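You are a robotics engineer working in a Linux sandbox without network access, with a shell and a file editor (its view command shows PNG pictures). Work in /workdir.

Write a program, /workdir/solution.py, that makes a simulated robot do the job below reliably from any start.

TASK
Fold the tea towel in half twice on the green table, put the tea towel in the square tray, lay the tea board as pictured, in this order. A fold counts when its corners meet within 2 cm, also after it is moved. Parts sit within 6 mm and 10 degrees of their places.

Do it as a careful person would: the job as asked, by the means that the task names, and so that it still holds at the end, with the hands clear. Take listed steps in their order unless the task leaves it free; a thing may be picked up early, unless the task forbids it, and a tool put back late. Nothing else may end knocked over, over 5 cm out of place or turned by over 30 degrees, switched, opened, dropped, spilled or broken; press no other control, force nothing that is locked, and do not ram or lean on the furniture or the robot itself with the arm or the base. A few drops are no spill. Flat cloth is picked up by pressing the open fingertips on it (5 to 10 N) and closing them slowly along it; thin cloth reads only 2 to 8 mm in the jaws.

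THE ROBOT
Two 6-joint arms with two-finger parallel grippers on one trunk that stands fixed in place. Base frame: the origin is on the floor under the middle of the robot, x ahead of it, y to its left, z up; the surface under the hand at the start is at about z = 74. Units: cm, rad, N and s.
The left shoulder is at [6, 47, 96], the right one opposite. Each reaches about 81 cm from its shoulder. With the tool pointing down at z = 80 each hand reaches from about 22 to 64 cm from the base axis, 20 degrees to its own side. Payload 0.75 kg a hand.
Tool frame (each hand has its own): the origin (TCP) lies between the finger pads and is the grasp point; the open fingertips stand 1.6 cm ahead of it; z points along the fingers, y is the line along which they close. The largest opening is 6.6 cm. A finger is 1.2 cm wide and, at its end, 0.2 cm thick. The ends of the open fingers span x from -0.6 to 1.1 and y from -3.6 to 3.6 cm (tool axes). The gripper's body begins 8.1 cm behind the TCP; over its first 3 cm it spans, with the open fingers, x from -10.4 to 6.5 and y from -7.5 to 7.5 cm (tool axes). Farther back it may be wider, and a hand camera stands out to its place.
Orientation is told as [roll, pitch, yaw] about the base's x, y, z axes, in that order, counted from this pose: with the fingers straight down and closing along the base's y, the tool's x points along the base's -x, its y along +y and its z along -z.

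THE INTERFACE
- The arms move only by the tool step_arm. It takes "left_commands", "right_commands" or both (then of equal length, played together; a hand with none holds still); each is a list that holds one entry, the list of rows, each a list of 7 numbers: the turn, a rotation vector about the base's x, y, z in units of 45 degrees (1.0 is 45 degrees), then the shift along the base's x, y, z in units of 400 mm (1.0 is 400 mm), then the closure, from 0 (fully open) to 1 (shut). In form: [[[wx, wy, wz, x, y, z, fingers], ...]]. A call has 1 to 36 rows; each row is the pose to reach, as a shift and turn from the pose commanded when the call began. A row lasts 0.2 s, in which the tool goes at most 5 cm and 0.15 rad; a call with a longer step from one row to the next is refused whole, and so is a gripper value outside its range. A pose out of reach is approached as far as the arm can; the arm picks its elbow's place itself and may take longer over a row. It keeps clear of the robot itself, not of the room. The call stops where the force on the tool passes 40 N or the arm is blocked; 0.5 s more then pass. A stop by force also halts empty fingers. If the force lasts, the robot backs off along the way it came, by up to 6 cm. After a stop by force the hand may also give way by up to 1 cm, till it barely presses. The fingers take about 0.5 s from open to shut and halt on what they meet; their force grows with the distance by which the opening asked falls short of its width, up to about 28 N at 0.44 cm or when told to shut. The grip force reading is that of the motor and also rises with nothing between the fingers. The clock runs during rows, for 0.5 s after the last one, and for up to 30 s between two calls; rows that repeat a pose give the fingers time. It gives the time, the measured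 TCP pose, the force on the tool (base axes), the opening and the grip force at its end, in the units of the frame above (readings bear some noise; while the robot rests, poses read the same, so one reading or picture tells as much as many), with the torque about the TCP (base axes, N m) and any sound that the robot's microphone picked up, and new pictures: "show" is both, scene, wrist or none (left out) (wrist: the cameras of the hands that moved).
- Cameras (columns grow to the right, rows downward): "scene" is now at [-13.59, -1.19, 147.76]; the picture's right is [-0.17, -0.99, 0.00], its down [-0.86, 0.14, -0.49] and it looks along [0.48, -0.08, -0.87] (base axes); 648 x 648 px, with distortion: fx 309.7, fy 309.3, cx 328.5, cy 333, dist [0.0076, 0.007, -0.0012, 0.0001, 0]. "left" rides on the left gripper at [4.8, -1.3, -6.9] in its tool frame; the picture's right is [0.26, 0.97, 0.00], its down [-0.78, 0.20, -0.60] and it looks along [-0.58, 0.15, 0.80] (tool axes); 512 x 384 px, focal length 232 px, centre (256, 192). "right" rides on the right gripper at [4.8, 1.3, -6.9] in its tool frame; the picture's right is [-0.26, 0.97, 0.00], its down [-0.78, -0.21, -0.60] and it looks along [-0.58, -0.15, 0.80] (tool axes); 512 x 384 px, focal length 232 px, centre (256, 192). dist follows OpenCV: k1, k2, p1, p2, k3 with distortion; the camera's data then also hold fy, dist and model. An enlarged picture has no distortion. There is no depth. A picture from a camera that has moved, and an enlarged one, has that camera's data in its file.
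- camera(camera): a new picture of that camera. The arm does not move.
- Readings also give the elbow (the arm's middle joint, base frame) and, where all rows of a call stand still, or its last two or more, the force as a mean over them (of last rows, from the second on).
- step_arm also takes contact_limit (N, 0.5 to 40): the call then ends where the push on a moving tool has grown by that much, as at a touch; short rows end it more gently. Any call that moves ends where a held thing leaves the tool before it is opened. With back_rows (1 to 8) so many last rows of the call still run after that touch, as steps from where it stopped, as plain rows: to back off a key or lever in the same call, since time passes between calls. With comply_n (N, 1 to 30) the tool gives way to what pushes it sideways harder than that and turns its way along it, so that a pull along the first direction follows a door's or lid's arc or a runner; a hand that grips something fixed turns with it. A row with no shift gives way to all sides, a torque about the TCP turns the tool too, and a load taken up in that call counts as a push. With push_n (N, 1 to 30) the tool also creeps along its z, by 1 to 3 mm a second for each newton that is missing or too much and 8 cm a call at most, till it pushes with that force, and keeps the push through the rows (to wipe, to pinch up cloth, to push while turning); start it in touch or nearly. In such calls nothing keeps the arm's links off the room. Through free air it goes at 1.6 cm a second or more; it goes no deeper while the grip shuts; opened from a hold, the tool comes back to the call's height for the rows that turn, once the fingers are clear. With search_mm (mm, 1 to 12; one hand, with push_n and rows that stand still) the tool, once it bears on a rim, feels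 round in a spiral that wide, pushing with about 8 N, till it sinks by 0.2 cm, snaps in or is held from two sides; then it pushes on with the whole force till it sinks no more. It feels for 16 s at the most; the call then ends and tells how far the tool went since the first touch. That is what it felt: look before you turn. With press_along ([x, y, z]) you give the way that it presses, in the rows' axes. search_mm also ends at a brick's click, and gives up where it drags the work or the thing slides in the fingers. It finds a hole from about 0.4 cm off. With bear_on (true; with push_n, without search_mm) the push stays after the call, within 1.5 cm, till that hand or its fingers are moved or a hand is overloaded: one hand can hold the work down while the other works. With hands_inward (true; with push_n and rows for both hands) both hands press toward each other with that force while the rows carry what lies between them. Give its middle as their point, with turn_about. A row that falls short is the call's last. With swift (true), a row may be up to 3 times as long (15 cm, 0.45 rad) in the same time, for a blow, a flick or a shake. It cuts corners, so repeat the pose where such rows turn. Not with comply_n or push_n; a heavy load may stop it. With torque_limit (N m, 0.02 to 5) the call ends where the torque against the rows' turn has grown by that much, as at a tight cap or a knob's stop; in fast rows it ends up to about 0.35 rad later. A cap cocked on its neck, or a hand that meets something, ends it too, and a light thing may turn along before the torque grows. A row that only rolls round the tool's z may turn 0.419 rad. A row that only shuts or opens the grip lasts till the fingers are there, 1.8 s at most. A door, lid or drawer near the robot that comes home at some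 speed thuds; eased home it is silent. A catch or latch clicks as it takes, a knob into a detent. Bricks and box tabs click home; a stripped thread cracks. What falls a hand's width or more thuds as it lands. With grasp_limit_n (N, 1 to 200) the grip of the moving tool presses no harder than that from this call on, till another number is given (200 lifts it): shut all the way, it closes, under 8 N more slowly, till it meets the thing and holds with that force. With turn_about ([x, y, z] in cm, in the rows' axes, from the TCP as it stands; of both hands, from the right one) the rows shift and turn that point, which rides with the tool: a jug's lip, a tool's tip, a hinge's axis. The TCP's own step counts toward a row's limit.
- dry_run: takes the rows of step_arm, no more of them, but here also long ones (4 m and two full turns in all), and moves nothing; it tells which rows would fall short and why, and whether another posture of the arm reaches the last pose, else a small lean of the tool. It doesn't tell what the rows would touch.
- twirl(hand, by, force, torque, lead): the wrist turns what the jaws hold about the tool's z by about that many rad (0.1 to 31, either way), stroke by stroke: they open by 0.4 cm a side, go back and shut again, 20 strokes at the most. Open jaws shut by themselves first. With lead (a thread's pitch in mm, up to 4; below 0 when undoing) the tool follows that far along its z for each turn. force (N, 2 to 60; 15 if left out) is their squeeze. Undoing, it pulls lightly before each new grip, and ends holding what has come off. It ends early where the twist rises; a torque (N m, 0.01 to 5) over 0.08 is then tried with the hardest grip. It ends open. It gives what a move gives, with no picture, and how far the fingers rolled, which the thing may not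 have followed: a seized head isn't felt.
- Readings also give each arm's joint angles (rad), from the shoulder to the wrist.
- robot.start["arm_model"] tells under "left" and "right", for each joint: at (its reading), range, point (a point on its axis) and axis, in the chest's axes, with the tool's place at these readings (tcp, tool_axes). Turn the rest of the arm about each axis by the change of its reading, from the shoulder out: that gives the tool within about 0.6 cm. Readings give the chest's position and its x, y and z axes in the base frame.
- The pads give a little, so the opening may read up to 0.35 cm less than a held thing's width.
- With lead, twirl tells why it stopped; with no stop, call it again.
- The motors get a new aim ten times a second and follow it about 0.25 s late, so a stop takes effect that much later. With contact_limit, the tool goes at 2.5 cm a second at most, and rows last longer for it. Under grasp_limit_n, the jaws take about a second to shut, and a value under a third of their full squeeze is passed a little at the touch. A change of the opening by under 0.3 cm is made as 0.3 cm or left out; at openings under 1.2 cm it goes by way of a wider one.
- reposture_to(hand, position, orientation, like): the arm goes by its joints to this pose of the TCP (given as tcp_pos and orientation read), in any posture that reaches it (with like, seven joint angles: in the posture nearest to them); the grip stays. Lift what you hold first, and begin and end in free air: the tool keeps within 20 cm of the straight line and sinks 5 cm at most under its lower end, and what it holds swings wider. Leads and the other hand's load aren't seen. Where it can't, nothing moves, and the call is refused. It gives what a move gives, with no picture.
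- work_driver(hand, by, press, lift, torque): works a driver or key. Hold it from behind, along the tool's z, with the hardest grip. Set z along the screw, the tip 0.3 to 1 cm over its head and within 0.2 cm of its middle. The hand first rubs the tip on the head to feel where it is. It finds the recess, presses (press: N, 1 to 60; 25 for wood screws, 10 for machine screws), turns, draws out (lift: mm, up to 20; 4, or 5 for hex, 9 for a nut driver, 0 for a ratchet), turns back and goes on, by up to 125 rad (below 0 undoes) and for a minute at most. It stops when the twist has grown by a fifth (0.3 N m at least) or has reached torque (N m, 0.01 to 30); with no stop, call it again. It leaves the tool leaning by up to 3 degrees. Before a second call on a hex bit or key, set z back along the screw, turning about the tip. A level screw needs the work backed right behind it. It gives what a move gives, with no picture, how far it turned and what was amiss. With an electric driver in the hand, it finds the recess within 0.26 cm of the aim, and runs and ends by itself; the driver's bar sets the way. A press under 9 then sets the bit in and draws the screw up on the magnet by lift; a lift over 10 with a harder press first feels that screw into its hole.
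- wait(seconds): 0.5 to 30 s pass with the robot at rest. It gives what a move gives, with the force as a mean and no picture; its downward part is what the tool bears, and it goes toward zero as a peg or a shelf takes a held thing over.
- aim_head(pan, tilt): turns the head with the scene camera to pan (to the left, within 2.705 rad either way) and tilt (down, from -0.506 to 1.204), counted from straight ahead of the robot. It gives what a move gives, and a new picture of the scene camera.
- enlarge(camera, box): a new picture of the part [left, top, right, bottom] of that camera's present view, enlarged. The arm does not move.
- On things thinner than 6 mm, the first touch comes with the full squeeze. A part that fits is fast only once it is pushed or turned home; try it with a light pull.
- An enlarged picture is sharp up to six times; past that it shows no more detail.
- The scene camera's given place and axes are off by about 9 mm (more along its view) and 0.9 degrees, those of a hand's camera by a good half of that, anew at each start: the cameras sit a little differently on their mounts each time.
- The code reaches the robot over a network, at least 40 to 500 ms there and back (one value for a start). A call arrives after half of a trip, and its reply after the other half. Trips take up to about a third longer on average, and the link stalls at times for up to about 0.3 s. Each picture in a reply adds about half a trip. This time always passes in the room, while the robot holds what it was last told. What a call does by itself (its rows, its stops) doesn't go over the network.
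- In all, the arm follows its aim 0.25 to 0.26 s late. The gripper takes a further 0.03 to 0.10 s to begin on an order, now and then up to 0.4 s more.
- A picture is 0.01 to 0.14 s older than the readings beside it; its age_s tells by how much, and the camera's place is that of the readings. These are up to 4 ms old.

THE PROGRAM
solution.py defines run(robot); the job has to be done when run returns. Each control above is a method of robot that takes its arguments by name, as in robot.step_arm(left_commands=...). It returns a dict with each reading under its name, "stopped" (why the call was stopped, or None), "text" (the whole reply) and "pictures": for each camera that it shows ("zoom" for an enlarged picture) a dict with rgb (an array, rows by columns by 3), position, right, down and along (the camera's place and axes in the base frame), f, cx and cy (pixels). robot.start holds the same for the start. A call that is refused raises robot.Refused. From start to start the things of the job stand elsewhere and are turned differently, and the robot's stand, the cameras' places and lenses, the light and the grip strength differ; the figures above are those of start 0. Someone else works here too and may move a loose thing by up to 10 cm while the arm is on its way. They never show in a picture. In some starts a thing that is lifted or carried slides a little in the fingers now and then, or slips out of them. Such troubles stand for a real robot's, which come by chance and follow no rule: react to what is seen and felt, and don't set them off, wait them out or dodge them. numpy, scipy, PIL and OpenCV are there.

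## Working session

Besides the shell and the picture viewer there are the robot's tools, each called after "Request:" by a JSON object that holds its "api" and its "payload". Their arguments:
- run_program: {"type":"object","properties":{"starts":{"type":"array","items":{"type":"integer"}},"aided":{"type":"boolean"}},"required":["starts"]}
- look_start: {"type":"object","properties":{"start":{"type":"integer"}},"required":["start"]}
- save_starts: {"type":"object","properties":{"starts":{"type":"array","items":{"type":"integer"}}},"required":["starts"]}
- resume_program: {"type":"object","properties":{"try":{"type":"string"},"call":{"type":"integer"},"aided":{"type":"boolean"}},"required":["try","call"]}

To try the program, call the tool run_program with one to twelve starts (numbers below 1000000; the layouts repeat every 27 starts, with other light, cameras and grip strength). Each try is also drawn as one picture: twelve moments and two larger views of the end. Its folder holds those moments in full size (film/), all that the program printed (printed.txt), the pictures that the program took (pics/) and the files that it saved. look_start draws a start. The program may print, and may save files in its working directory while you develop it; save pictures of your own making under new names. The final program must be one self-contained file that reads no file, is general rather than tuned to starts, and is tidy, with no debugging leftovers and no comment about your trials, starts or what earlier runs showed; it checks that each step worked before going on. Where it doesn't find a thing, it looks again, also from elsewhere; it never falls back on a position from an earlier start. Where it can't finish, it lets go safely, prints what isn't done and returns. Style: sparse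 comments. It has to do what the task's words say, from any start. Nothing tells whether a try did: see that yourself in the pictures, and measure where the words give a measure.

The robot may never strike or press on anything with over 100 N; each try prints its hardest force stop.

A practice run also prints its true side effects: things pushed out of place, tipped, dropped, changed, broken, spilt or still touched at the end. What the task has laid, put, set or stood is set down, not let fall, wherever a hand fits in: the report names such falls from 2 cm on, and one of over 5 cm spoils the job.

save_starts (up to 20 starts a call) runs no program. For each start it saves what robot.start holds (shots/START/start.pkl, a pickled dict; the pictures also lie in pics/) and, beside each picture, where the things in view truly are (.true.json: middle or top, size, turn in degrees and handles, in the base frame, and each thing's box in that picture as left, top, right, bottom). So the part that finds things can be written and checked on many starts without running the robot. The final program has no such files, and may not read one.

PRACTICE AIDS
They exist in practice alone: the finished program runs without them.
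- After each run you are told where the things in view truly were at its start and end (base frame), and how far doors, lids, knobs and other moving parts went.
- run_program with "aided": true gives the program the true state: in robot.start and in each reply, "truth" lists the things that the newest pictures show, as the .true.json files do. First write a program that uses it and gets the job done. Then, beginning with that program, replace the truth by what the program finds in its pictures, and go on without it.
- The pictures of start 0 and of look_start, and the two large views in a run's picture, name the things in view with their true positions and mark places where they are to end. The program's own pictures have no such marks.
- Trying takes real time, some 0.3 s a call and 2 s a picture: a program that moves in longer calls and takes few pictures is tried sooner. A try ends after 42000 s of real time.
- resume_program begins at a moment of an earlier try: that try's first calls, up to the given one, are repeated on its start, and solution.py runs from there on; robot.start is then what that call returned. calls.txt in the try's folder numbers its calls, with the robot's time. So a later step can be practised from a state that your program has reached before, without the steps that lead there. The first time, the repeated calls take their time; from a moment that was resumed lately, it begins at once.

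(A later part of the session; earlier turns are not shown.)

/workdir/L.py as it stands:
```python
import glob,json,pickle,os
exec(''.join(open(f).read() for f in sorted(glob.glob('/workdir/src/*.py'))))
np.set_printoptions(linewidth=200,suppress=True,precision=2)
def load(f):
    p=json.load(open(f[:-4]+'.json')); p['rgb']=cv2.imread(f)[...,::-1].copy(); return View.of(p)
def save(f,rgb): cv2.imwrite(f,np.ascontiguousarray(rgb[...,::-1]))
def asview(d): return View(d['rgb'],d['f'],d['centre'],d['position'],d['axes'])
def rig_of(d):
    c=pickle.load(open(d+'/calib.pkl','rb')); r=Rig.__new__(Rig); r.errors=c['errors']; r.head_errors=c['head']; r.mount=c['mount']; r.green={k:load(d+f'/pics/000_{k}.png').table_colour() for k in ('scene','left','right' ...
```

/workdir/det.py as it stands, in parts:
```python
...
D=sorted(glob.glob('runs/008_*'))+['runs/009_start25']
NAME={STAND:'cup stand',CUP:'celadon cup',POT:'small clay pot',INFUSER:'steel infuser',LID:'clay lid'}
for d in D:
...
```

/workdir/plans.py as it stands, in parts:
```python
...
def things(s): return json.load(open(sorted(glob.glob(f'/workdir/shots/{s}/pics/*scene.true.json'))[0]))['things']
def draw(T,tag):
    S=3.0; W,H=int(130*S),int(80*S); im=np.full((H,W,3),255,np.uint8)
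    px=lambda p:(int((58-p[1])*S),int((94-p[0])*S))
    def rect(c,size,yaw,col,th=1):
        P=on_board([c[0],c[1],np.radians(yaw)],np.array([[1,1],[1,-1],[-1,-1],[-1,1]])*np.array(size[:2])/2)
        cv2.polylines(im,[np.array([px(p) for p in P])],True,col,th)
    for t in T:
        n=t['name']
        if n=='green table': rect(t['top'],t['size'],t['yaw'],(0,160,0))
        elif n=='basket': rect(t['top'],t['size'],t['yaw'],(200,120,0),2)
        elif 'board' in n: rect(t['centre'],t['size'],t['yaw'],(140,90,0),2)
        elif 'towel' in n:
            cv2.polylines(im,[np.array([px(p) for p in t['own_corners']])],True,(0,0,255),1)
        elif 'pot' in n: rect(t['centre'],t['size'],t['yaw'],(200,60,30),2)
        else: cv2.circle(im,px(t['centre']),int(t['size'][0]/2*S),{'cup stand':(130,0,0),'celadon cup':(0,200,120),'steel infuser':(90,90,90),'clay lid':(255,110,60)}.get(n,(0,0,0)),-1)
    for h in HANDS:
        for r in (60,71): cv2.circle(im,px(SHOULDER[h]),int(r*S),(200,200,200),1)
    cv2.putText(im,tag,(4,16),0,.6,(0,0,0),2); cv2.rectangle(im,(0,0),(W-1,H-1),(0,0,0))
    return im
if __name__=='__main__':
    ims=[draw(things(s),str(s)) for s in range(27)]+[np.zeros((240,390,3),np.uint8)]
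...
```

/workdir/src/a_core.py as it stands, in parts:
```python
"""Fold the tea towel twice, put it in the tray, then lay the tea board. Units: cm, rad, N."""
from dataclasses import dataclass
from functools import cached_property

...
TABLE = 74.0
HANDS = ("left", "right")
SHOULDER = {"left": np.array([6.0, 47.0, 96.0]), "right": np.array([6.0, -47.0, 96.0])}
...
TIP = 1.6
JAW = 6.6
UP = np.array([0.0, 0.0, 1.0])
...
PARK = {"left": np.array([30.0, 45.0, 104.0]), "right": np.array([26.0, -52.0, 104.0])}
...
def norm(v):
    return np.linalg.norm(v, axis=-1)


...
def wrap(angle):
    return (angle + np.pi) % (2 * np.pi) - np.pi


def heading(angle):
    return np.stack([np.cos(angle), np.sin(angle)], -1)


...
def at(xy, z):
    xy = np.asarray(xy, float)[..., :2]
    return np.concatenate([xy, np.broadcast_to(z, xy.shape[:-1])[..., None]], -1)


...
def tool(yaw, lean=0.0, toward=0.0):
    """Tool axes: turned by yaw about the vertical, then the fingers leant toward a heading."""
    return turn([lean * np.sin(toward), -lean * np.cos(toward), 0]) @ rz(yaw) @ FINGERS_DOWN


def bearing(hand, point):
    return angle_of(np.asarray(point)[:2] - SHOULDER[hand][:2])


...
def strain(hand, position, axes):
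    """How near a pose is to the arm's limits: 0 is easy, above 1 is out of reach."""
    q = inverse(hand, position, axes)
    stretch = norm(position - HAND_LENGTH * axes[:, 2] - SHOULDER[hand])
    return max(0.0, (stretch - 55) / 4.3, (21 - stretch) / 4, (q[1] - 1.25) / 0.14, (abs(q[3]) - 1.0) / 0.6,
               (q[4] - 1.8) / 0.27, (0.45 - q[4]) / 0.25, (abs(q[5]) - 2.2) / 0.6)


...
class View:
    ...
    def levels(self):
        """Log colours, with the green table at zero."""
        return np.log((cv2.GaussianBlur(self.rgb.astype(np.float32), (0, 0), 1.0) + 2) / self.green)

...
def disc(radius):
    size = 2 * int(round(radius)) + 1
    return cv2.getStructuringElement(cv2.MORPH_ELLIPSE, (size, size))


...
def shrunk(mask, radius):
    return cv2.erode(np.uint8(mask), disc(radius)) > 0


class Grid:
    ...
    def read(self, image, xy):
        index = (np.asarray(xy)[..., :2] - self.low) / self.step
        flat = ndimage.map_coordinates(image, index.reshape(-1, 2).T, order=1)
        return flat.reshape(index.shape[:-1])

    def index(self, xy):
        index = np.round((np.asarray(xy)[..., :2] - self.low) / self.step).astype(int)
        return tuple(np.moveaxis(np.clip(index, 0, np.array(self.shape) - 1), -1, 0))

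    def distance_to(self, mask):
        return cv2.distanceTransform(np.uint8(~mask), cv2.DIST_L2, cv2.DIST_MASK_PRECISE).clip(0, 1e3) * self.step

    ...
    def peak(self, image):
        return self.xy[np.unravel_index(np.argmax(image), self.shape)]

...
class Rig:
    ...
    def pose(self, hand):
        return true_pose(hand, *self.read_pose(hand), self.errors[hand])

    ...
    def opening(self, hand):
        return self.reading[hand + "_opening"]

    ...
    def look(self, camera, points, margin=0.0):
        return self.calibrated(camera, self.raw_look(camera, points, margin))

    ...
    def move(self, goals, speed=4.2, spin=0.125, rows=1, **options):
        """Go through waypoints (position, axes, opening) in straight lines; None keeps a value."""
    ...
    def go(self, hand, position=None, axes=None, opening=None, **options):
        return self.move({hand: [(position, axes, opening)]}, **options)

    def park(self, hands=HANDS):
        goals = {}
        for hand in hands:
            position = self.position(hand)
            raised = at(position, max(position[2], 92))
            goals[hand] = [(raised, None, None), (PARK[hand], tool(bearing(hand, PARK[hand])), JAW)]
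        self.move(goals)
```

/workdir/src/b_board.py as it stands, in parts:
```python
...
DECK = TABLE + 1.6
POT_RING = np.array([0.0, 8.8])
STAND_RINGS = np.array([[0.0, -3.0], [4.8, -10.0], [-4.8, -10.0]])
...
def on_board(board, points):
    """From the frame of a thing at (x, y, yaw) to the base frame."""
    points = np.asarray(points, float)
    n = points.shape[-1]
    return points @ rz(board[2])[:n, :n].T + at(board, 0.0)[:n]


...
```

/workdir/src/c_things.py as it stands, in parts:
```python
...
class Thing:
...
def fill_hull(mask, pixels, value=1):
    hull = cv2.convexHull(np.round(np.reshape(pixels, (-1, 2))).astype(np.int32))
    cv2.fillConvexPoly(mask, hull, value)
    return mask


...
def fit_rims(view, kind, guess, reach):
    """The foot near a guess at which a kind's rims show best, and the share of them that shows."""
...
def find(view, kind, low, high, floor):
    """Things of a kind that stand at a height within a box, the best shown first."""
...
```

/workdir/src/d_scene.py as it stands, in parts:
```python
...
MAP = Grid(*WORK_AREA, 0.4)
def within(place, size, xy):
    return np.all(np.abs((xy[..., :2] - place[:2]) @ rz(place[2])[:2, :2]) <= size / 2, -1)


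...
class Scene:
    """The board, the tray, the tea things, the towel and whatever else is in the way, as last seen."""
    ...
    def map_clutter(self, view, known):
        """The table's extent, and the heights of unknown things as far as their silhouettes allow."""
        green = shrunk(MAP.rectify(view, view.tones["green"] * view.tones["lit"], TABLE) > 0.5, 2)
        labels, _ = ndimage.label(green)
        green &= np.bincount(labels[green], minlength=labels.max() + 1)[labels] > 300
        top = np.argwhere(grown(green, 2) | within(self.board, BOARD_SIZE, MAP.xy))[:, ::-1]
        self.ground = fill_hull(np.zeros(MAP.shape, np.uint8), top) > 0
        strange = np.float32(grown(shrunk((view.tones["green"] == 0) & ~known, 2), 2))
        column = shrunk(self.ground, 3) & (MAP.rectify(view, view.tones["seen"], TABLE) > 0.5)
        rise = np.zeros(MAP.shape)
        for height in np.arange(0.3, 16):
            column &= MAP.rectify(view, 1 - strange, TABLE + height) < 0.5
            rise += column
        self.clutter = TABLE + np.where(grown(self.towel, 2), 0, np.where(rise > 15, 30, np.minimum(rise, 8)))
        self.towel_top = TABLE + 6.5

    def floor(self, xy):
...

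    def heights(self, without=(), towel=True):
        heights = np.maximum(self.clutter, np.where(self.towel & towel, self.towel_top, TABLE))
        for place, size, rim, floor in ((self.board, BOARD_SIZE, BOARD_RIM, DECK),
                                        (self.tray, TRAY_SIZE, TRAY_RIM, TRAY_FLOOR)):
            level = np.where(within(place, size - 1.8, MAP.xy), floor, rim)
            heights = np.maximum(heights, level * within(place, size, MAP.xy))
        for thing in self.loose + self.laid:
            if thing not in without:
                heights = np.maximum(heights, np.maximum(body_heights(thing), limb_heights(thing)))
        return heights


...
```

View /workdir/pics/a.png

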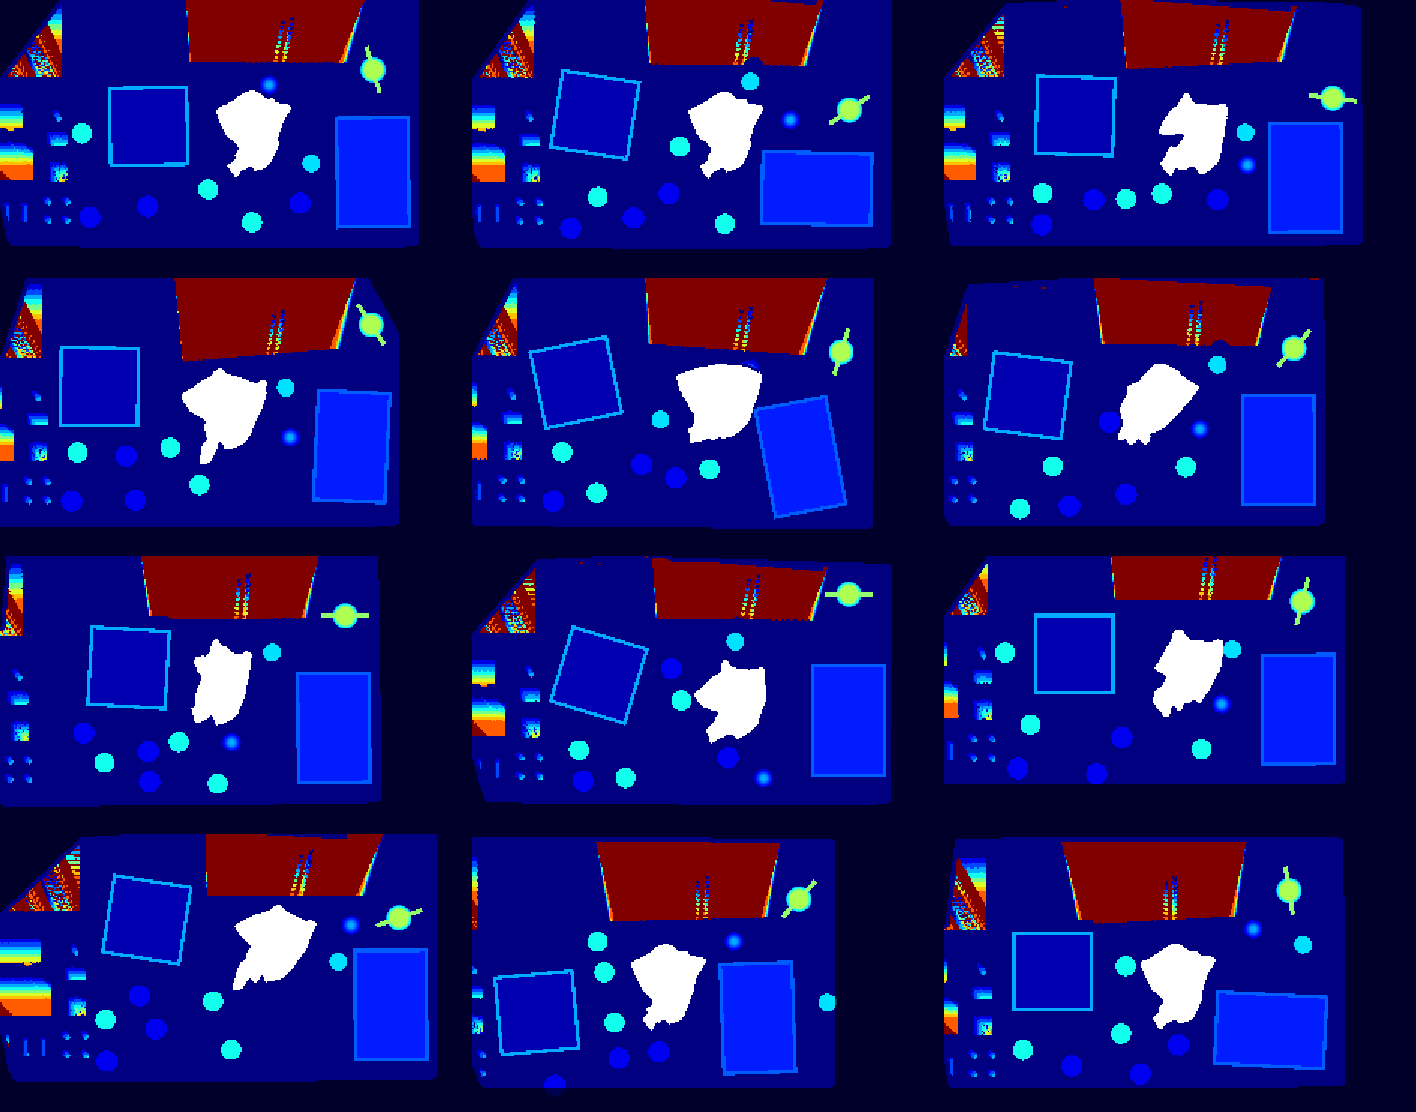

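```bash
cd /workdir && python3 - <<'E'
s=open('src/d_scene.py').read()
s=s.replace("        self.towel_top = TABLE + 6.5\n","")
s=s.replace('''    def heights(self, without=(), towel=True):
        heights = np.maximum(self.clutter, np.where(self.towel & towel, self.towel_top, TABLE))
''','''    def heights(self, without=(), towel=4.0):
        heights = np.maximum(self.clutter, TABLE + self.towel * np.minimum(0.5 + MAP.distance_to(~self.towel), towel))
''')
open('src/d_scene.py','w').write(s)
E
cat > src/e_porter.py <<'E'


# ---------------------------------------------------------------- planning grasps and ways

LEANS = np.radians([0, 10, 20, 30, 38, 45, 50, 55, 60])
YAWS = np.radians(np.arange(0, 360, 5))


@cache
def gripper_points(opening):
    """Points on the gripper's hull in tool axes, each with how far it lies behind the fingertips."""
    points = [[x, side * (opening / 2 + y), TIP - back] for back in (0, 0.7, 1.4, 2.2, 3.5, 5, 6.5, 8) for side in (1, -1)
              for x in (-0.6 - 0.1 * back, 0, 0.6 + 0.22 * back) for y in (0, 0.3 + 0.33 * back)]
    points += [[x, y, -6.4] for x in (3.0, 6.5) for y in (-3.5, 0, 3.5)]
    points += [[x, y, z] for x in np.linspace(-10.4, 6.5, 7) for y in np.linspace(-7.5, 7.5, 6) for z in (-8.1, -12)]
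    points += [[x, y, -19] for x in (-5, 0, 5) for y in (-4, 0, 4)]
    return np.array(points), np.minimum(TIP - np.array(points)[:, 2], 9)


class Room:
    """Tells how far the gripper stays from a map of heights."""

    def __init__(self, heights):
        self.levels = TABLE + np.r_[np.arange(0, 10, 0.25), 20]
        self.gaps = np.stack([MAP.distance_to(heights > level + 0.01) for level in self.levels]) - MAP.step / 2

    def spare(self, position, axes, opening):
        points, back = gripper_points(opening)
        points = position + points @ axes.T
        level = np.searchsorted(self.levels, points[:, 2] + 0.05 - 0.1 * back) - 1
        gaps = self.gaps[(np.maximum(level, 0), *MAP.index(points))]
        return np.where((level < 0) & (back > 2), -1, gaps - 0.08 * back).min()


def grasp_pose(thing, lean, yaw):
    kind, axes = thing.kind, tool(yaw, lean, yaw)
    return thing.foot + (kind.grip + 0.3 * np.sin(lean)) * UP + (kind.depth - TIP) * axes[:, 2], axes


def grasp_costs(hand, thing, room):
    """What each grasp costs, by lean and by yaw from the thing's own; infinite if blocked or out of reach."""
    costs = np.full((len(LEANS), len(YAWS)), np.inf)
    distance = norm((thing.foot - SHOULDER[hand])[:2])
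    off = np.abs(wrap(thing.yaw + YAWS - bearing(hand, thing.foot)))
    wanted = (np.arange(len(YAWS)) % 2 == 0) | (thing.kind is POT)
    for row, lean in enumerate(LEANS[:4] if thing.kind is STAND else LEANS):
        near_enough = np.hypot(distance - 22 * np.sin(lean) * np.cos(off), 20 * np.sin(lean) * np.sin(off)) < 60
        for column in np.flatnonzero(wanted & near_enough & (off < (1.5 if row else 2.7))):
            position, axes = grasp_pose(thing, lean, thing.yaw + YAWS[column])
            spare = room.spare(position, axes, thing.kind.jaws)
            effort = strain(hand, position, axes) if spare > 0.1 else 1
            if effort < 1:
                costs[row, column] = 1.5 * effort ** 2 + 3 * max(0, 1 - spare) + 1.5 * lean + 0.15 * off[column]
    return costs


@cache
def pot_grasp_costs():
    """What the grasps of the pot's neck cost for coming near its handle or spout."""
    limbs = np.vstack([np.linspace(limb[:-1], limb[1:], 4).reshape(-1, 3) for limb in POT_LIMBS])
    costs = np.zeros((len(LEANS), len(YAWS)))
    for row, column in np.ndindex(costs.shape):
        position, axes = grasp_pose(Thing(POT, np.zeros(3)), LEANS[row], YAWS[column])
        x, y, z = (position + np.vstack([gripper_points(w)[0] for w in (JAW, POT.width)]) @ axes.T).T[..., None]
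        spare = np.min(np.hypot(np.hypot(x - limbs[:, 0], y), np.maximum(z - limbs[:, 1], 0)) - limbs[:, 2])
        costs[row, column] = 3 * max(0, 1.3 - spare) if spare > 0.3 else np.inf
    return costs


@dataclass
class Plan:
    cost: float
    hand: str
    lean: float
    taking: float   # the hand's yaw from the thing's own, where it is taken and where it is set down
    setting: float


def best_plan(kind, taking, setting):
    """Join the grasp costs of both hands at two places. The pot keeps its yaw in the hand."""
    plans = []
    for hand in HANDS:
        if kind is POT:
            total = taking[hand] + setting[hand] + pot_grasp_costs()
            row, first = np.unravel_index(np.argmin(total), total.shape)
            last = first
        else:
            total = taking[hand].min(1) + setting[hand].min(1)
            row = np.argmin(total)
            first, last = np.argmin(taking[hand][row]), np.argmin(setting[hand][row])
        plans.append(Plan(total.min(), hand, LEANS[row], YAWS[first], YAWS[last]))
    return min(plans, key=lambda plan: plan.cost)


def shortest_way(cost, start, end):
    """The cheapest way over the map, smoothed, in steps of about 1 cm."""
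    cost = cost[::2, ::2]
    node = np.arange(cost.size).reshape(cost.shape)
    pairs = [(node[:-1], node[1:]), (node[:, :-1], node[:, 1:]), (node[:-1, :-1], node[1:, 1:]),
             (node[:-1, 1:], node[1:, :-1])]
    a, b = (np.concatenate([pair[k].ravel() for pair in pairs]) for k in (0, 1))
    xy = MAP.xy[::2, ::2].reshape(-1, 2)
    graph = coo_matrix((norm(xy[a] - xy[b]) * (cost.flat[a] + cost.flat[b]), (a, b)), shape=(cost.size,) * 2)
    first, last = (np.argmin(norm(xy - point[:2])) for point in (start, end))
    onward = dijkstra(graph, directed=False, indices=last, return_predecessors=True)[1]
    nodes = [first]
    while nodes[-1] != last:
        nodes.append(onward[nodes[-1]])
    way = np.vstack([start[:2], xy[nodes][1:-1], end[:2]])
    straight = np.linspace(way[0], way[-1], len(way))
    way[1:-1] = (straight + ndimage.gaussian_filter1d(way - straight, 1.5, axis=0))[1:-1]
    return way


def carry_route(scene, thing, place, plan):
    """Waypoints that keep a held thing low, round what stands in the way where that is possible."""
    hand, kind = plan.hand, thing.kind
    heights = scene.heights([thing], towel=6.5).astype(np.float32)
    radius = norm(MAP.xy - SHOULDER[hand][:2])
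    ends = [norm((end.foot - SHOULDER[hand])[:2]) for end in (thing, place)]
    awkward = np.maximum(radius - max(*ends, 55), 0) + np.maximum(min(*ends, 27 + 20 * np.sin(plan.lean)) - radius, 0)
    rise = cv2.dilate(heights, disc((kind.span + 2.4) / MAP.step)) - TABLE
    way = shortest_way(1 + 0.3 * rise ** 2 + 5 * awkward + 10 * ~shrunk(scene.ground, 6), thing.foot, place.foot)
    offs = [wrap(end.yaw + yaw - bearing(hand, end.foot)) for end, yaw in ((thing, plan.taking), (place, plan.setting))]
    count = int(max(len(way) / 3.2, abs(offs[1] - offs[0]) / 0.1)) + 2
    way = np.stack([np.interp(np.linspace(0, len(way) - 1, count), np.arange(len(way)), v) for v in way.T], 1)
    padded = cv2.dilate(heights, disc(1.2 / MAP.step))
    body = np.vstack([at(radius * CIRCLE[::4], 0.0) for radius in np.arange(0.1, kind.radius + 0.2, 0.7)])
    poses, needs = [], []
    for xy, off in zip(way, np.linspace(*offs, count)):
        yaw = bearing(hand, xy) + off
        position, axes = grasp_pose(Thing(kind, at(xy, 0.0)), plan.lean, yaw)
        points = [at(xy, 0.0) + body, position + gripper_points(kind.width)[0] @ axes.T]
        for limb in POT_LIMBS if kind is POT else ():
            points.append(at(xy + limb[:, :1] * heading(yaw - plan.taking), limb[:, 1] - 0.8))
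        points = np.vstack(points)
        poses.append((position, axes))
        needs.append(np.max(padded[MAP.index(points)] - points[:, 2]) + 1.7)
    needs = ndimage.maximum_filter1d(needs, 3)
    needs = np.max([need - 2.5 * np.abs(np.arange(count) - k) for k, need in enumerate(needs)], 0)
    return [(position + need * UP, axes, None) for (position, axes), need in zip(poses, needs)]
E
cat > src/f_hands.py <<'E'


# ---------------------------------------------------------------- moving the tea things

CRUISE = TABLE + 13.5
LOOK_HEIGHT = 6.5


def other(hand):
    return HANDS[1 - HANDS.index(hand)]


class Porter:
    """Picks up the tea things and sets them down."""

    def __init__(self, rig, scene):
        self.rig, self.scene = rig, scene

    def options(self, thing, place, room=None):
        """Grasp costs for a thing as if it stood at a place."""
        under = [laid for laid in self.scene.laid if norm((laid.foot - place.foot)[:2]) < 1.5]
        room = room or Room(self.scene.heights([thing, *under]))
        return {hand: grasp_costs(hand, place, room) for hand in HANDS}

    def free_spots(self, thing, cost, count):
        """The best places for a thing on the bare table, by a map of costs."""
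        span = thing.kind.span
        gap = MAP.distance_to(self.scene.heights([thing]) > TABLE) - span
        cost = cost + 4 * np.maximum(2.6 - gap, 0) ** 2
        cost[(gap < 1.4) | (MAP.distance_to(~self.scene.ground) < thing.kind.radius + 2.8)] = np.inf
        for _ in range(count):
            if cost.min() == np.inf:
                return
            xy = MAP.peak(-cost)
            yield Thing(thing.kind, at(xy, TABLE), thing.yaw), cost.min()
            cost[norm(MAP.xy - xy) < 3.5] = np.inf

    def stepping_stone(self, thing, place, taking, setting):
        """The best way to a place by a stop on the table: its cost, that stop and the plan to get there."""
        room, best = Room(self.scene.heights([thing])), (np.inf, None, None)
        takers = [hand for hand in HANDS if np.isfinite(taking[hand]).any()]
        if not takers:
            return best
        far = [np.min([norm(MAP.xy - SHOULDER[hand][:2]) for hand in hands], 0) for hands in (takers, ["right"])]
        cost = sum(np.abs(np.clip(reach, 40, 54) - reach) for reach in far) + 0.05 * norm(MAP.xy - thing.foot[:2])
        for spot, _ in self.free_spots(thing, cost, 10):
            there = self.options(thing, spot, room)
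            for steps in range(0, len(YAWS), 3) if thing.kind is POT else [0]:
                turned = {hand: np.roll(costs, -steps, 1) for hand, costs in there.items()}
                first, second = best_plan(thing.kind, taking, turned), best_plan(thing.kind, turned, setting)
                if first.cost + second.cost < best[0]:
                    best = first.cost + second.cost, Thing(thing.kind, spot.foot, spot.yaw + YAWS[steps]), first
        return best

    def next_leg(self, thing, place):
        """Where a thing goes next on its way to a place, and by which plan."""
        taking, setting = self.options(thing, thing), self.options(thing, place)
        direct = best_plan(thing.kind, taking, setting)
        if direct.cost > 3.5:
            cost, stop, plan = self.stepping_stone(thing, place, taking, setting)
            if cost + 1.5 < direct.cost:
                return stop, plan
        return (place, direct) if direct.cost < np.inf else (None, None)

    def fly(self, hand, position, axes, opening):
        """Bring an empty hand to a pose from above, with the other hand out of the way."""
        rig = self.rig
        if norm(rig.position(other(hand)) - PARK[other(hand)]) > 5:
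            rig.park([other(hand)])
        here, top = rig.position(hand), max(CRUISE, position[2] + 1.5)
        way = [(at(here, top), None, None)] if here[2] < top - 1 else []
        rig.move({hand: way + [(at(position, top), axes, opening), (position, None, None)]})

    def observe(self, hand, thing, reach=3.0):
        """A thing as the hand's camera sees it near where it should be, or None."""
        kind, foot = thing.kind, thing.foot
        view = self.rig.look(hand, foot + kind.rims[0][1] * UP, kind.span + 1.5)
        found = find(view, kind, foot[:2] - reach, foot[:2] + reach, foot[2])
        return found[0] if found and found[0].proof > 0.6 else None

    def lower(self, hand, position, axes, entry, tolerance):
        """Come down in steps that wear off the joints' friction, lined up before the last stretch."""
        rig = self.rig
        for attempt in range(3):
            for gap in (1.6, 0.9, 0.5, 0.25):
                if rig.go(hand, position + (entry + gap) * UP, axes, rows=2, speed=2.0):
                    return False
                error = rig.position(hand) - position - (entry + gap) * UP
                lined_up = norm(error[:2]) < tolerance * (1 + attempt / 2 + (gap < 0.3) / 2)
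                if lined_up and gap < 1 and abs(error[2]) < 0.3:
                    break
            if lined_up:
                break
            rig.go(hand, position + (entry + 2.8) * UP, axes)
        else:
            return False
        for height in (entry / 2, 0.0) if entry > 2 else (0.0,):
            if rig.go(hand, position + height * UP, axes, rows=2, speed=0.8):
                return False
        if rig.position(hand)[2] > position[2] + 0.15:
            rig.go(hand, position, axes)
        return abs(rig.position(hand)[2] - position[2]) < 0.4

    def let_go(self, hand, kind):
        rig = self.rig
        position = rig.position(hand)
        rig.move({hand: [(None, None, min(JAW, kind.width + 1.2))] * 2
                  + [(position + 2 * UP, None, None), (position + LOOK_HEIGHT * UP, None, kind.jaws)]}, rows=2)

    def holds(self, hand, kind):
        return -0.75 < self.rig.opening(hand) - kind.width < 0.45

    def take(self, thing, plan):
        rig, hand, kind = self.rig, plan.hand, thing.kind
        yaw = thing.yaw + plan.taking
        position, axes = grasp_pose(thing, plan.lean, yaw)
        self.fly(hand, position + LOOK_HEIGHT * UP, axes, kind.jaws)
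        seen = self.observe(hand, thing)
        if seen is None or norm(seen.foot - thing.foot) > 1.0:
            return False
        thing.foot = seen.foot
        position, axes = grasp_pose(thing, plan.lean, yaw)
        entry = 0.4 if kind is POT else kind.height - kind.grip + kind.depth
        if self.lower(hand, position, axes, entry, 0.2):
            rig.go(hand, opening=0.0, grasp_limit_n=20)
            if self.holds(hand, kind):
                return True
        self.let_go(hand, kind)
        return False

    def in_hand(self, hand, kind, foot):
        """Where a held thing's foot really is, given where it should be."""
        view = self.rig.look(hand, foot + kind.rims[0][1] * UP, kind.rims[0][0] + 1.0)
        seen, proof = fit_rims(view, kind, foot, 0.7)
        return seen if proof > 0.4 else foot

    def carry(self, thing, place, plan):
        """Take a thing to a place. Tells whether it was seen there in the end; the scene is kept up to date."""
        rig, hand, kind = self.rig, plan.hand, thing.kind
        if not self.take(thing, plan):
            return False
        position, axes = rig.pose(hand)
        offset = axes.T @ (thing.foot - position) * [1, 0, 1]
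        seated = place.foot[2] > TABLE
        entry, drop = kind.sink * seated, 0.6 * (kind is INFUSER and seated)
        route = carry_route(self.scene, thing, place, plan)
        goal, axes = grasp_pose(place, plan.lean, place.yaw + plan.setting)
        hover = goal + (entry + 2.6) * UP
        route += [(at(hover, max(hover[2] + 0.8, route[-1][0][2])), None, None), (hover, None, None)]
        done = not rig.move({hand: route[:1] + route}, speed=3.4) and self.holds(hand, kind)
        if done:
            if seated:
                position, held = rig.pose(hand)
                offset = held.T @ (self.in_hand(hand, kind, position + held @ offset) - position)
            goal = place.foot + drop * UP - axes @ offset
            done = self.lower(hand, goal, axes, entry - drop, 0.12 if seated else 0.6)
        self.let_go(hand, kind)
        seen = self.observe(hand, place) if done else None
        if seen is not None:
            thing.foot, thing.yaw = seen.foot, seen.yaw
        return seen is not None
E
sed -i 's/^from functools import cached_property/from functools import cache, cached_property/' src/a_core.py
cat > fake.py <<'E'
from L import *
from plans import things
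import time
KN={'cup stand':STAND,'celadon cup':CUP,'small clay pot':POT,'steel infuser':INFUSER,'clay lid':LID}
def fake_scene(s):
    T=things(s); S=Scene.__new__(Scene); S.loose=[]; S.laid=[]; S.clutter=np.full(MAP.shape,TABLE)
    for t in T:
        n=t['name']; c=t.get('centre',t.get('top')); pl=np.array([c[0],c[1],np.radians(t.get('yaw',0))])
        if n in KN: S.loose.append(Thing(KN[n],at(c,TABLE),pl[2] if 'pot' in n else 0.))
        elif n=='basket': S.tray=pl
        elif 'tea board' in n: S.board=pl
        elif n=='green table': S.ground=within(pl,np.array(t['size'])+[0,2.5],MAP.xy); tab=c
        elif 'towel' in n:
            S.towel=fill_hull(np.zeros(MAP.shape,np.uint8),np.stack(MAP.index(np.array(t['corners']+t['own_corners'])),-1)[:,::-1])>0
    S.clutter[(MAP.xy[...,0]>tab[0]+14)&(MAP.xy[...,1]>tab[1]-44)&(MAP.xy[...,1]<tab[1]-2)]=TABLE+30
    S.clutter[(MAP.xy[...,1]>tab[1]+23)]=TABLE+2
    return S
def goals(b):
    G=[Thing(STAND,at(on_board(b,r),DECK)) for r in STAND_RINGS]; G.sort(key=lambda g:g.foot[1])
    G+=[Thing(CUP,g.foot+.8*UP) for g in G]; p=at(on_board(b,POT_RING),DECK)
    return G+[Thing(POT,p,b[2]),Thing(INFUSER,p+2.25*UP),Thing(LID,p+5.3*UP)]
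if __name__=='__main__':
  for s in range(27):
    t0=time.time(); S=fake_scene(s); S.towel[:]=False; P=Porter(None,S); out=[]
    for g in goals(S.board):
        c=[t for t in S.loose if t.kind is g.kind]
        if not c: out.append('MISSING'); continue
        t=min(c,key=lambda t:norm(t.foot-g.foot)); o=''
        for k in range(4):
            stop,pl=P.next_leg(t,g)
            if stop is None: o+='FAIL'; break
            r=carry_route(S,t,stop,pl); o+=f'{pl.hand[0]}{np.degrees(pl.lean):.0f}({pl.cost:.1f},h{max(x[0][2] for x in r)-grasp_pose(Thing(t.kind,at([0,0],TABLE)),pl.lean,0)[0][2]:.0f},s{max(strain(pl.hand,*x[:2]) for x in r):.1f})'; t.foot,t.yaw=stop.foot,stop.yaw
            if stop is g: break
        S.loose.remove(t); S.laid.append(t); out.append(g.kind.name[-3:]+':'+o)
    print(s,' '.join(out),round(time.time()-t0),flush=True)
E
python3 fake.py
```

```text
0 and:r10(0.7,h4,s0.0) and:r30(2.1,h4,s0.5) and:l0(0.0,h2,s0.0)r0(0.0,h4,s0.0) cup:r0(0.0,h4,s0.0) cup:l0(0.0,h2,s0.0)r0(0.0,h4,s0.0) cup:l0(0.0,h2,s0.0)r0(0.0,h4,s0.0) pot:r38(2.9,h4,s0.6) ser:r20(1.6,h16,s1.1) lid:r10(0.8,h9,s0.4) 3
1 and:r0(0.1,h4,s0.0) and:l0(0.0,h2,s0.0)r0(0.0,h4,s0.0) and:l0(0.0,h2,s0.0)r0(0.0,h4,s0.0) cup:r0(0.0,h4,s0.0) cup:r10(0.5,h4,s0.0) cup:l0(0.0,h4,s0.0)r0(0.0,h4,s0.0) pot:r30(1.9,h4,s0.2) ser:r0(0.0,h9,s0.0) lid:r38(2.3,h9,s0.2) 2
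2 and:r0(0.0,h4,s0.0) and:l0(0.0,h2,s0.0)r0(0.0,h4,s0.0) and:l0(0.0,h2,s0.0)r0(0.0,h4,s0.0) cup:l0(0.0,h2,s0.2)r0(0.0,h4,s0.0) cup:r30(2.0,h4,s0.5) cup:l38(2.1,h2,s0.5)r0(0.0,h4,s0.0) pot:r30(2.3,h4,s0.6) ser:r0(0.4,h9,s0.5) lid:r30(1.7,h9,s0.2) 3
3 and:r0(0.0,h4,s0.0) and:r30(2.0,h4,s0.4) and:l0(0.0,h2,s0.0)r0(0.0,h4,s0.0) cup:l10(0.6,h2,s0.2)r0(0.0,h4,s0.0) cup:l0(0.0,h2,s0.0)r0(0.0,h4,s0.0) cup:l0(0.0,h2,s0.0)r0(0.0,h4,s0.0) pot:r30(2.0,h4,s0.7)r0(0.2,h4,s0.0) ser:r0(0.0,h9,s0.0) lid:r30(1.6,h9,s0.0) 4
4 and:r10(0.6,h4,s0.0) and:r30(2.1,h4,s0.5) and:l0(0.3,h2,s0.1)r0(0.0,h4,s0.0) cup:l0(0.0,h2,s0.0)r0(0.0,h4,s0.0) cup:l0(0.0,h2,s0.0)r0(0.0,h4,s0.0) cup:l30(1.7,h2,s0.0)r0(0.0,h4,s0.0) pot:r38(2.5,h5,s2.2)r0(0.1,h4,s0.0) ser:r0(0.0,h9,s0.0) lid:r38(4.6,h9,s1.1) 4
5 and:r0(0.1,h4,s0.0) and:l0(0.0,h2,s0.0)r0(0.0,h4,s0.0) and:l0(0.0,h2,s0.0)r0(0.1,h4,s0.0) cup:r0(0.0,h4,s0.0) cup:r38(2.3,h4,s0.9) cup:l0(0.0,h2,s0.0)r0(0.0,h4,s0.0) pot:r38(2.6,h4,s1.6)r0(0.2,h4,s0.0) ser:r20(1.1,h9,s0.0) lid:r0(0.0,h9,s0.0) 3
6 and:r10(1.0,h4,s0.4) and:r0(0.1,h4,s0.3) and:r30(3.0,h4,s0.7) cup:l38(2.1,h2,s0.1)r0(0.0,h4,s0.0) cup:l0(0.0,h2,s0.0)r0(0.0,h4,s0.0) cup:l0(0.0,h2,s0.0)r0(0.0,h4,s0.0) pot:r45(2.8,h4,s1.6) ser:r0(0.0,h9,s0.0) lid:r0(0.0,h9,s0.0) 3
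7 and:r0(0.1,h4,s0.0) and:r0(0.1,h4,s0.0) and:l0(0.0,h2,s0.0)r0(0.0,h4,s0.0) cup:r20(1.3,h4,s0.4) cup:l20(1.1,h2,s0.2)r0(0.0,h4,s0.0) cup:l0(0.0,h2,s0.0)r0(0.0,h4,s0.0) pot:r38(2.2,h5,s0.2)r0(0.2,h4,s0.0) ser:r0(0.0,h9,s0.0) lid:r38(2.2,h9,s0.2) 3
8 and:r10(0.8,h4,s0.4) and:r30(2.3,h4,s0.6) and:l0(0.0,h2,s0.0)r0(0.1,h4,s0.0) cup:r0(0.0,h4,s0.0) cup:r0(0.0,h4,s0.0) cup:r38(2.5,h4,s0.5) pot:r10(1.0,h4,s0.5) ser:r30(1.7,h9,s0.1) lid:r20(1.1,h9,s0.8) 1
9 and:r0(0.0,h4,s0.0) and:r0(0.1,h4,s0.3) and:l0(0.0,h2,s0.0)r0(0.0,h4,s0.0) cup:r20(1.4,h4,s0.5) cup:r38(2.7,h4,s0.7) cup:r30(2.1,h4,s0.5) pot:r0(0.6,h4,s0.5) ser:r38(2.3,h9,s1.0) lid:r30(1.7,h9,s0.2) 2
10 and:r10(0.7,h4,s0.3) and:r20(1.9,h4,s0.7) and:l0(0.0,h2,s0.0)r0(0.0,h4,s0.0) cup:r0(0.0,h4,s0.0) cup:r30(1.7,h4,s0.7) cup:l0(0.0,h2,s0.0)r0(0.0,h4,s0.0) pot:r0(0.1,h4,s0.0) ser:r38(2.6,h9,s0.8) lid:r0(0.0,h9,s0.0) 2
11 and:r0(0.1,h4,s0.0) and:l0(0.1,h2,s0.0)r0(0.1,h4,s0.0) and:l0(0.1,h2,s0.0)r0(0.1,h4,s0.0) cup:r0(0.0,h4,s0.0) cup:r20(1.2,h4,s0.3) cup:l0(0.0,h2,s0.0)r0(0.0,h4,s0.0) pot:r0(0.8,h4,s0.5) ser:r0(0.0,h9,s0.0) lid:r0(0.0,h9,s0.0) 2
12 and:l0(0.1,h3,s0.2)r0(0.1,h4,s0.0) and:l0(0.1,h2,s0.2)r0(0.0,h4,s0.0) and:l0(0.1,h2,s0.2)r0(0.0,h4,s0.0) cup:r0(0.4,h4,s0.6) cup:r38(2.4,h4,s0.6) cup:l0(0.0,h2,s0.0)r0(0.0,h4,s0.0) pot:r45(2.8,h4,s0.4) ser:r10(1.0,h9,s0.6) lid:r0(0.0,h9,s0.0) 3
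13 and:r0(0.6,h4,s0.6) and:r30(2.0,h4,s0.4) and:l0(0.0,h5,s0.0)r0(0.0,h4,s0.0) cup:r0(0.0,h4,s0.0) cup:l0(0.0,h2,s0.0)r0(0.0,h4,s0.0) cup:l0(0.0,h2,s0.0)r0(0.0,h4,s0.0) pot:r30(1.8,h4,s0.0) ser:r45(2.7,h9,s0.7) lid:r30(1.8,h9,s0.2) 3
14 and:r20(1.2,h4,s0.1) and:l0(0.0,h2,s0.0)r0(0.0,h4,s0.0) and:l0(0.0,h2,s0.0)r0(0.0,h4,s0.0) cup:l0(0.1,h2,s0.2)r0(0.0,h4,s0.0) cup:l0(0.0,h2,s0.0)r0(0.0,h4,s0.0) cup:l0(0.0,h2,s0.0)r0(0.0,h4,s0.0) pot:r38(2.6,h4,s0.6) ser:l38(2.1,h2,s0.2)r0(0.0,h9,s0.0) lid:r0(0.1,h9,s0.2) 4
15 and:r10(0.8,h4,s0.3) and:l10(0.5,h2,s0.0)r0(0.0,h4,s0.0) and:l0(0.0,h2,s0.0)r0(0.0,h4,s0.0) cup:r0(0.0,h4,s0.0) cup:l0(0.0,h2,s0.0)r0(0.0,h4,s0.0) cup:l0(0.0,h2,s0.0)r0(0.0,h4,s0.0) pot:r38(2.4,h4,s0.6) ser:r38(2.1,h9,s0.4) lid:r0(0.0,h9,s0.1) 3
16 and:r30(2.2,h4,s1.3) and:l0(0.0,h2,s0.0)r0(0.0,h4,s0.0) and:l0(0.0,h2,s0.0)r0(0.1,h4,s0.0) cup:r0(0.0,h4,s0.0) cup:r0(0.1,h4,s0.2) cup:l0(0.0,h2,s0.0)r0(0.0,h4,s0.0) pot:r20(1.3,h4,s0.3) ser:r0(0.0,h9,s0.0) lid:r0(0.0,h9,s0.0) 3
17 and:r30(2.1,h5,s0.4) and:l0(0.0,h2,s0.0)r0(0.5,h6,s0.6) and:l0(0.0,h2,s0.0)r0(0.5,h6,s0.6) cup:r0(0.0,h4,s0.0) cup:r30(1.7,h4,s0.2) cup:l0(0.0,h2,s0.0)r0(0.0,h4,s0.0) pot:r38(3.2,h4,s1.2)r0(0.3,h4,s0.0) ser:r30(1.7,h9,s0.0) lid:r0(0.0,h9,s0.0) 3
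18 and:r0(0.1,h4,s0.0) and:l0(0.0,h6,s0.0)r0(0.0,h4,s0.0) and:l20(1.1,h5,s0.0)r0(0.0,h4,s0.0) cup:r30(1.8,h4,s0.8) cup:l0(0.0,h2,s0.0)r0(0.0,h4,s0.0) cup:l0(0.0,h2,s0.0)r0(0.0,h4,s0.0) pot:r30(1.8,h4,s0.1) ser:r0(0.0,h9,s0.0) lid:r0(0.0,h9,s0.0) 3
19 and:r0(0.1,h4,s0.0) and:FAIL and:l0(0.0,h6,s0.0)r0(0.1,h4,s0.0) cup:r30(1.7,h4,s0.7) cup:r30(1.9,h4,s0.6) cup:l0(0.0,h2,s0.0)r0(0.0,h4,s0.0) pot:r55(7.3,h4,s0.7)r0(0.1,h4,s0.0) ser:r45(2.6,h9,s0.2) lid:r0(0.0,h9,s0.0) 3
20 and:r30(1.8,h4,s0.0) and:r30(1.9,h4,s0.4) and:l0(0.0,h2,s0.0)r0(0.1,h4,s0.3) cup:r0(0.0,h4,s0.0) cup:l0(0.0,h2,s0.0)r0(0.0,h4,s0.2) cup:l10(0.5,h4,s0.0)r0(0.0,h4,s0.0) pot:r45(2.9,h4,s0.5) ser:r20(1.5,h9,s0.5) lid:r0(0.0,h9,s0.0) 3
21 and:l0(0.1,h2,s0.0)r0(0.0,h4,s0.0) and:l0(0.1,h2,s0.0)r0(0.0,h4,s0.0) and:l0(0.1,h2,s0.0)r0(0.0,h4,s0.0) cup:r10(0.6,h4,s0.0) cup:l0(0.1,h2,s0.2)r0(0.0,h4,s0.0) cup:l0(0.0,h2,s0.0)r0(0.0,h4,s0.0) pot:r30(1.8,h4,s0.0) ser:r0(0.0,h9,s0.0) lid:r45(2.7,h9,s0.3) 4
22 and:r30(2.9,h4,s0.8) and:l0(0.0,h2,s0.0)r0(0.0,h6,s0.0) and:l0(0.0,h2,s0.0)r0(0.1,h6,s0.0) cup:r0(0.0,h4,s0.0) cup:r10(0.8,h4,s0.4) cup:l0(0.0,h2,s0.0)r0(0.0,h4,s0.0) pot:r20(1.2,h4,s0.0) ser:r0(0.0,h9,s0.0) lid:r20(1.1,h9,s0.0) 3
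23 and:r0(0.1,h4,s0.0) and:r30(2.5,h4,s0.7) and:l0(0.0,h2,s0.0)r0(0.1,h4,s0.0) cup:r0(0.0,h4,s0.0) cup:r20(1.2,h4,s0.3) cup:l0(0.0,h2,s0.0)r0(0.0,h4,s0.0) pot:r50(3.2,h4,s0.4) ser:r38(2.2,h9,s1.1) lid:r0(0.0,h9,s0.0) 2
24 and:r0(0.0,h4,s0.0) and:r0(0.0,h4,s0.0) and:r10(0.5,h4,s0.0) cup:r20(1.1,h4,s0.2) cup:r10(0.6,h4,s0.2) cup:l0(0.0,h2,s0.0)r0(0.0,h4,s0.0) pot:r38(2.3,h7,s0.6)r0(0.2,h4,s0.0) ser:r30(1.7,h9,s0.1) lid:r20(3.4,h17,s0.7) 3
25 and:r0(0.1,h4,s0.0) and:l0(0.0,h2,s0.0)r10(0.7,h6,s0.1) and:l0(0.0,h2,s0.0)r10(0.8,h6,s0.1) cup:r0(0.0,h4,s0.0) cup:r0(0.1,h4,s0.3) cup:r30(1.8,h4,s0.5) pot:r45(2.9,h4,s1.0) ser:r0(0.1,h9,s0.3) lid:r0(0.0,h9,s0.0) 2
26 and:r0(0.6,h4,s0.6) and:r30(2.5,h4,s0.7) and:l0(0.0,h2,s0.0)r0(0.0,h4,s0.0) cup:r0(0.0,h4,s0.0) cup:l10(0.6,h2,s0.2)r0(0.0,h4,s0.0) cup:l0(0.0,h2,s0.0)r0(0.0,h4,s0.0) pot:r30(1.7,h4,s0.0) ser:r38(2.1,h9,s0.4) lid:r45(3.3,h9,s0.6) 3
```

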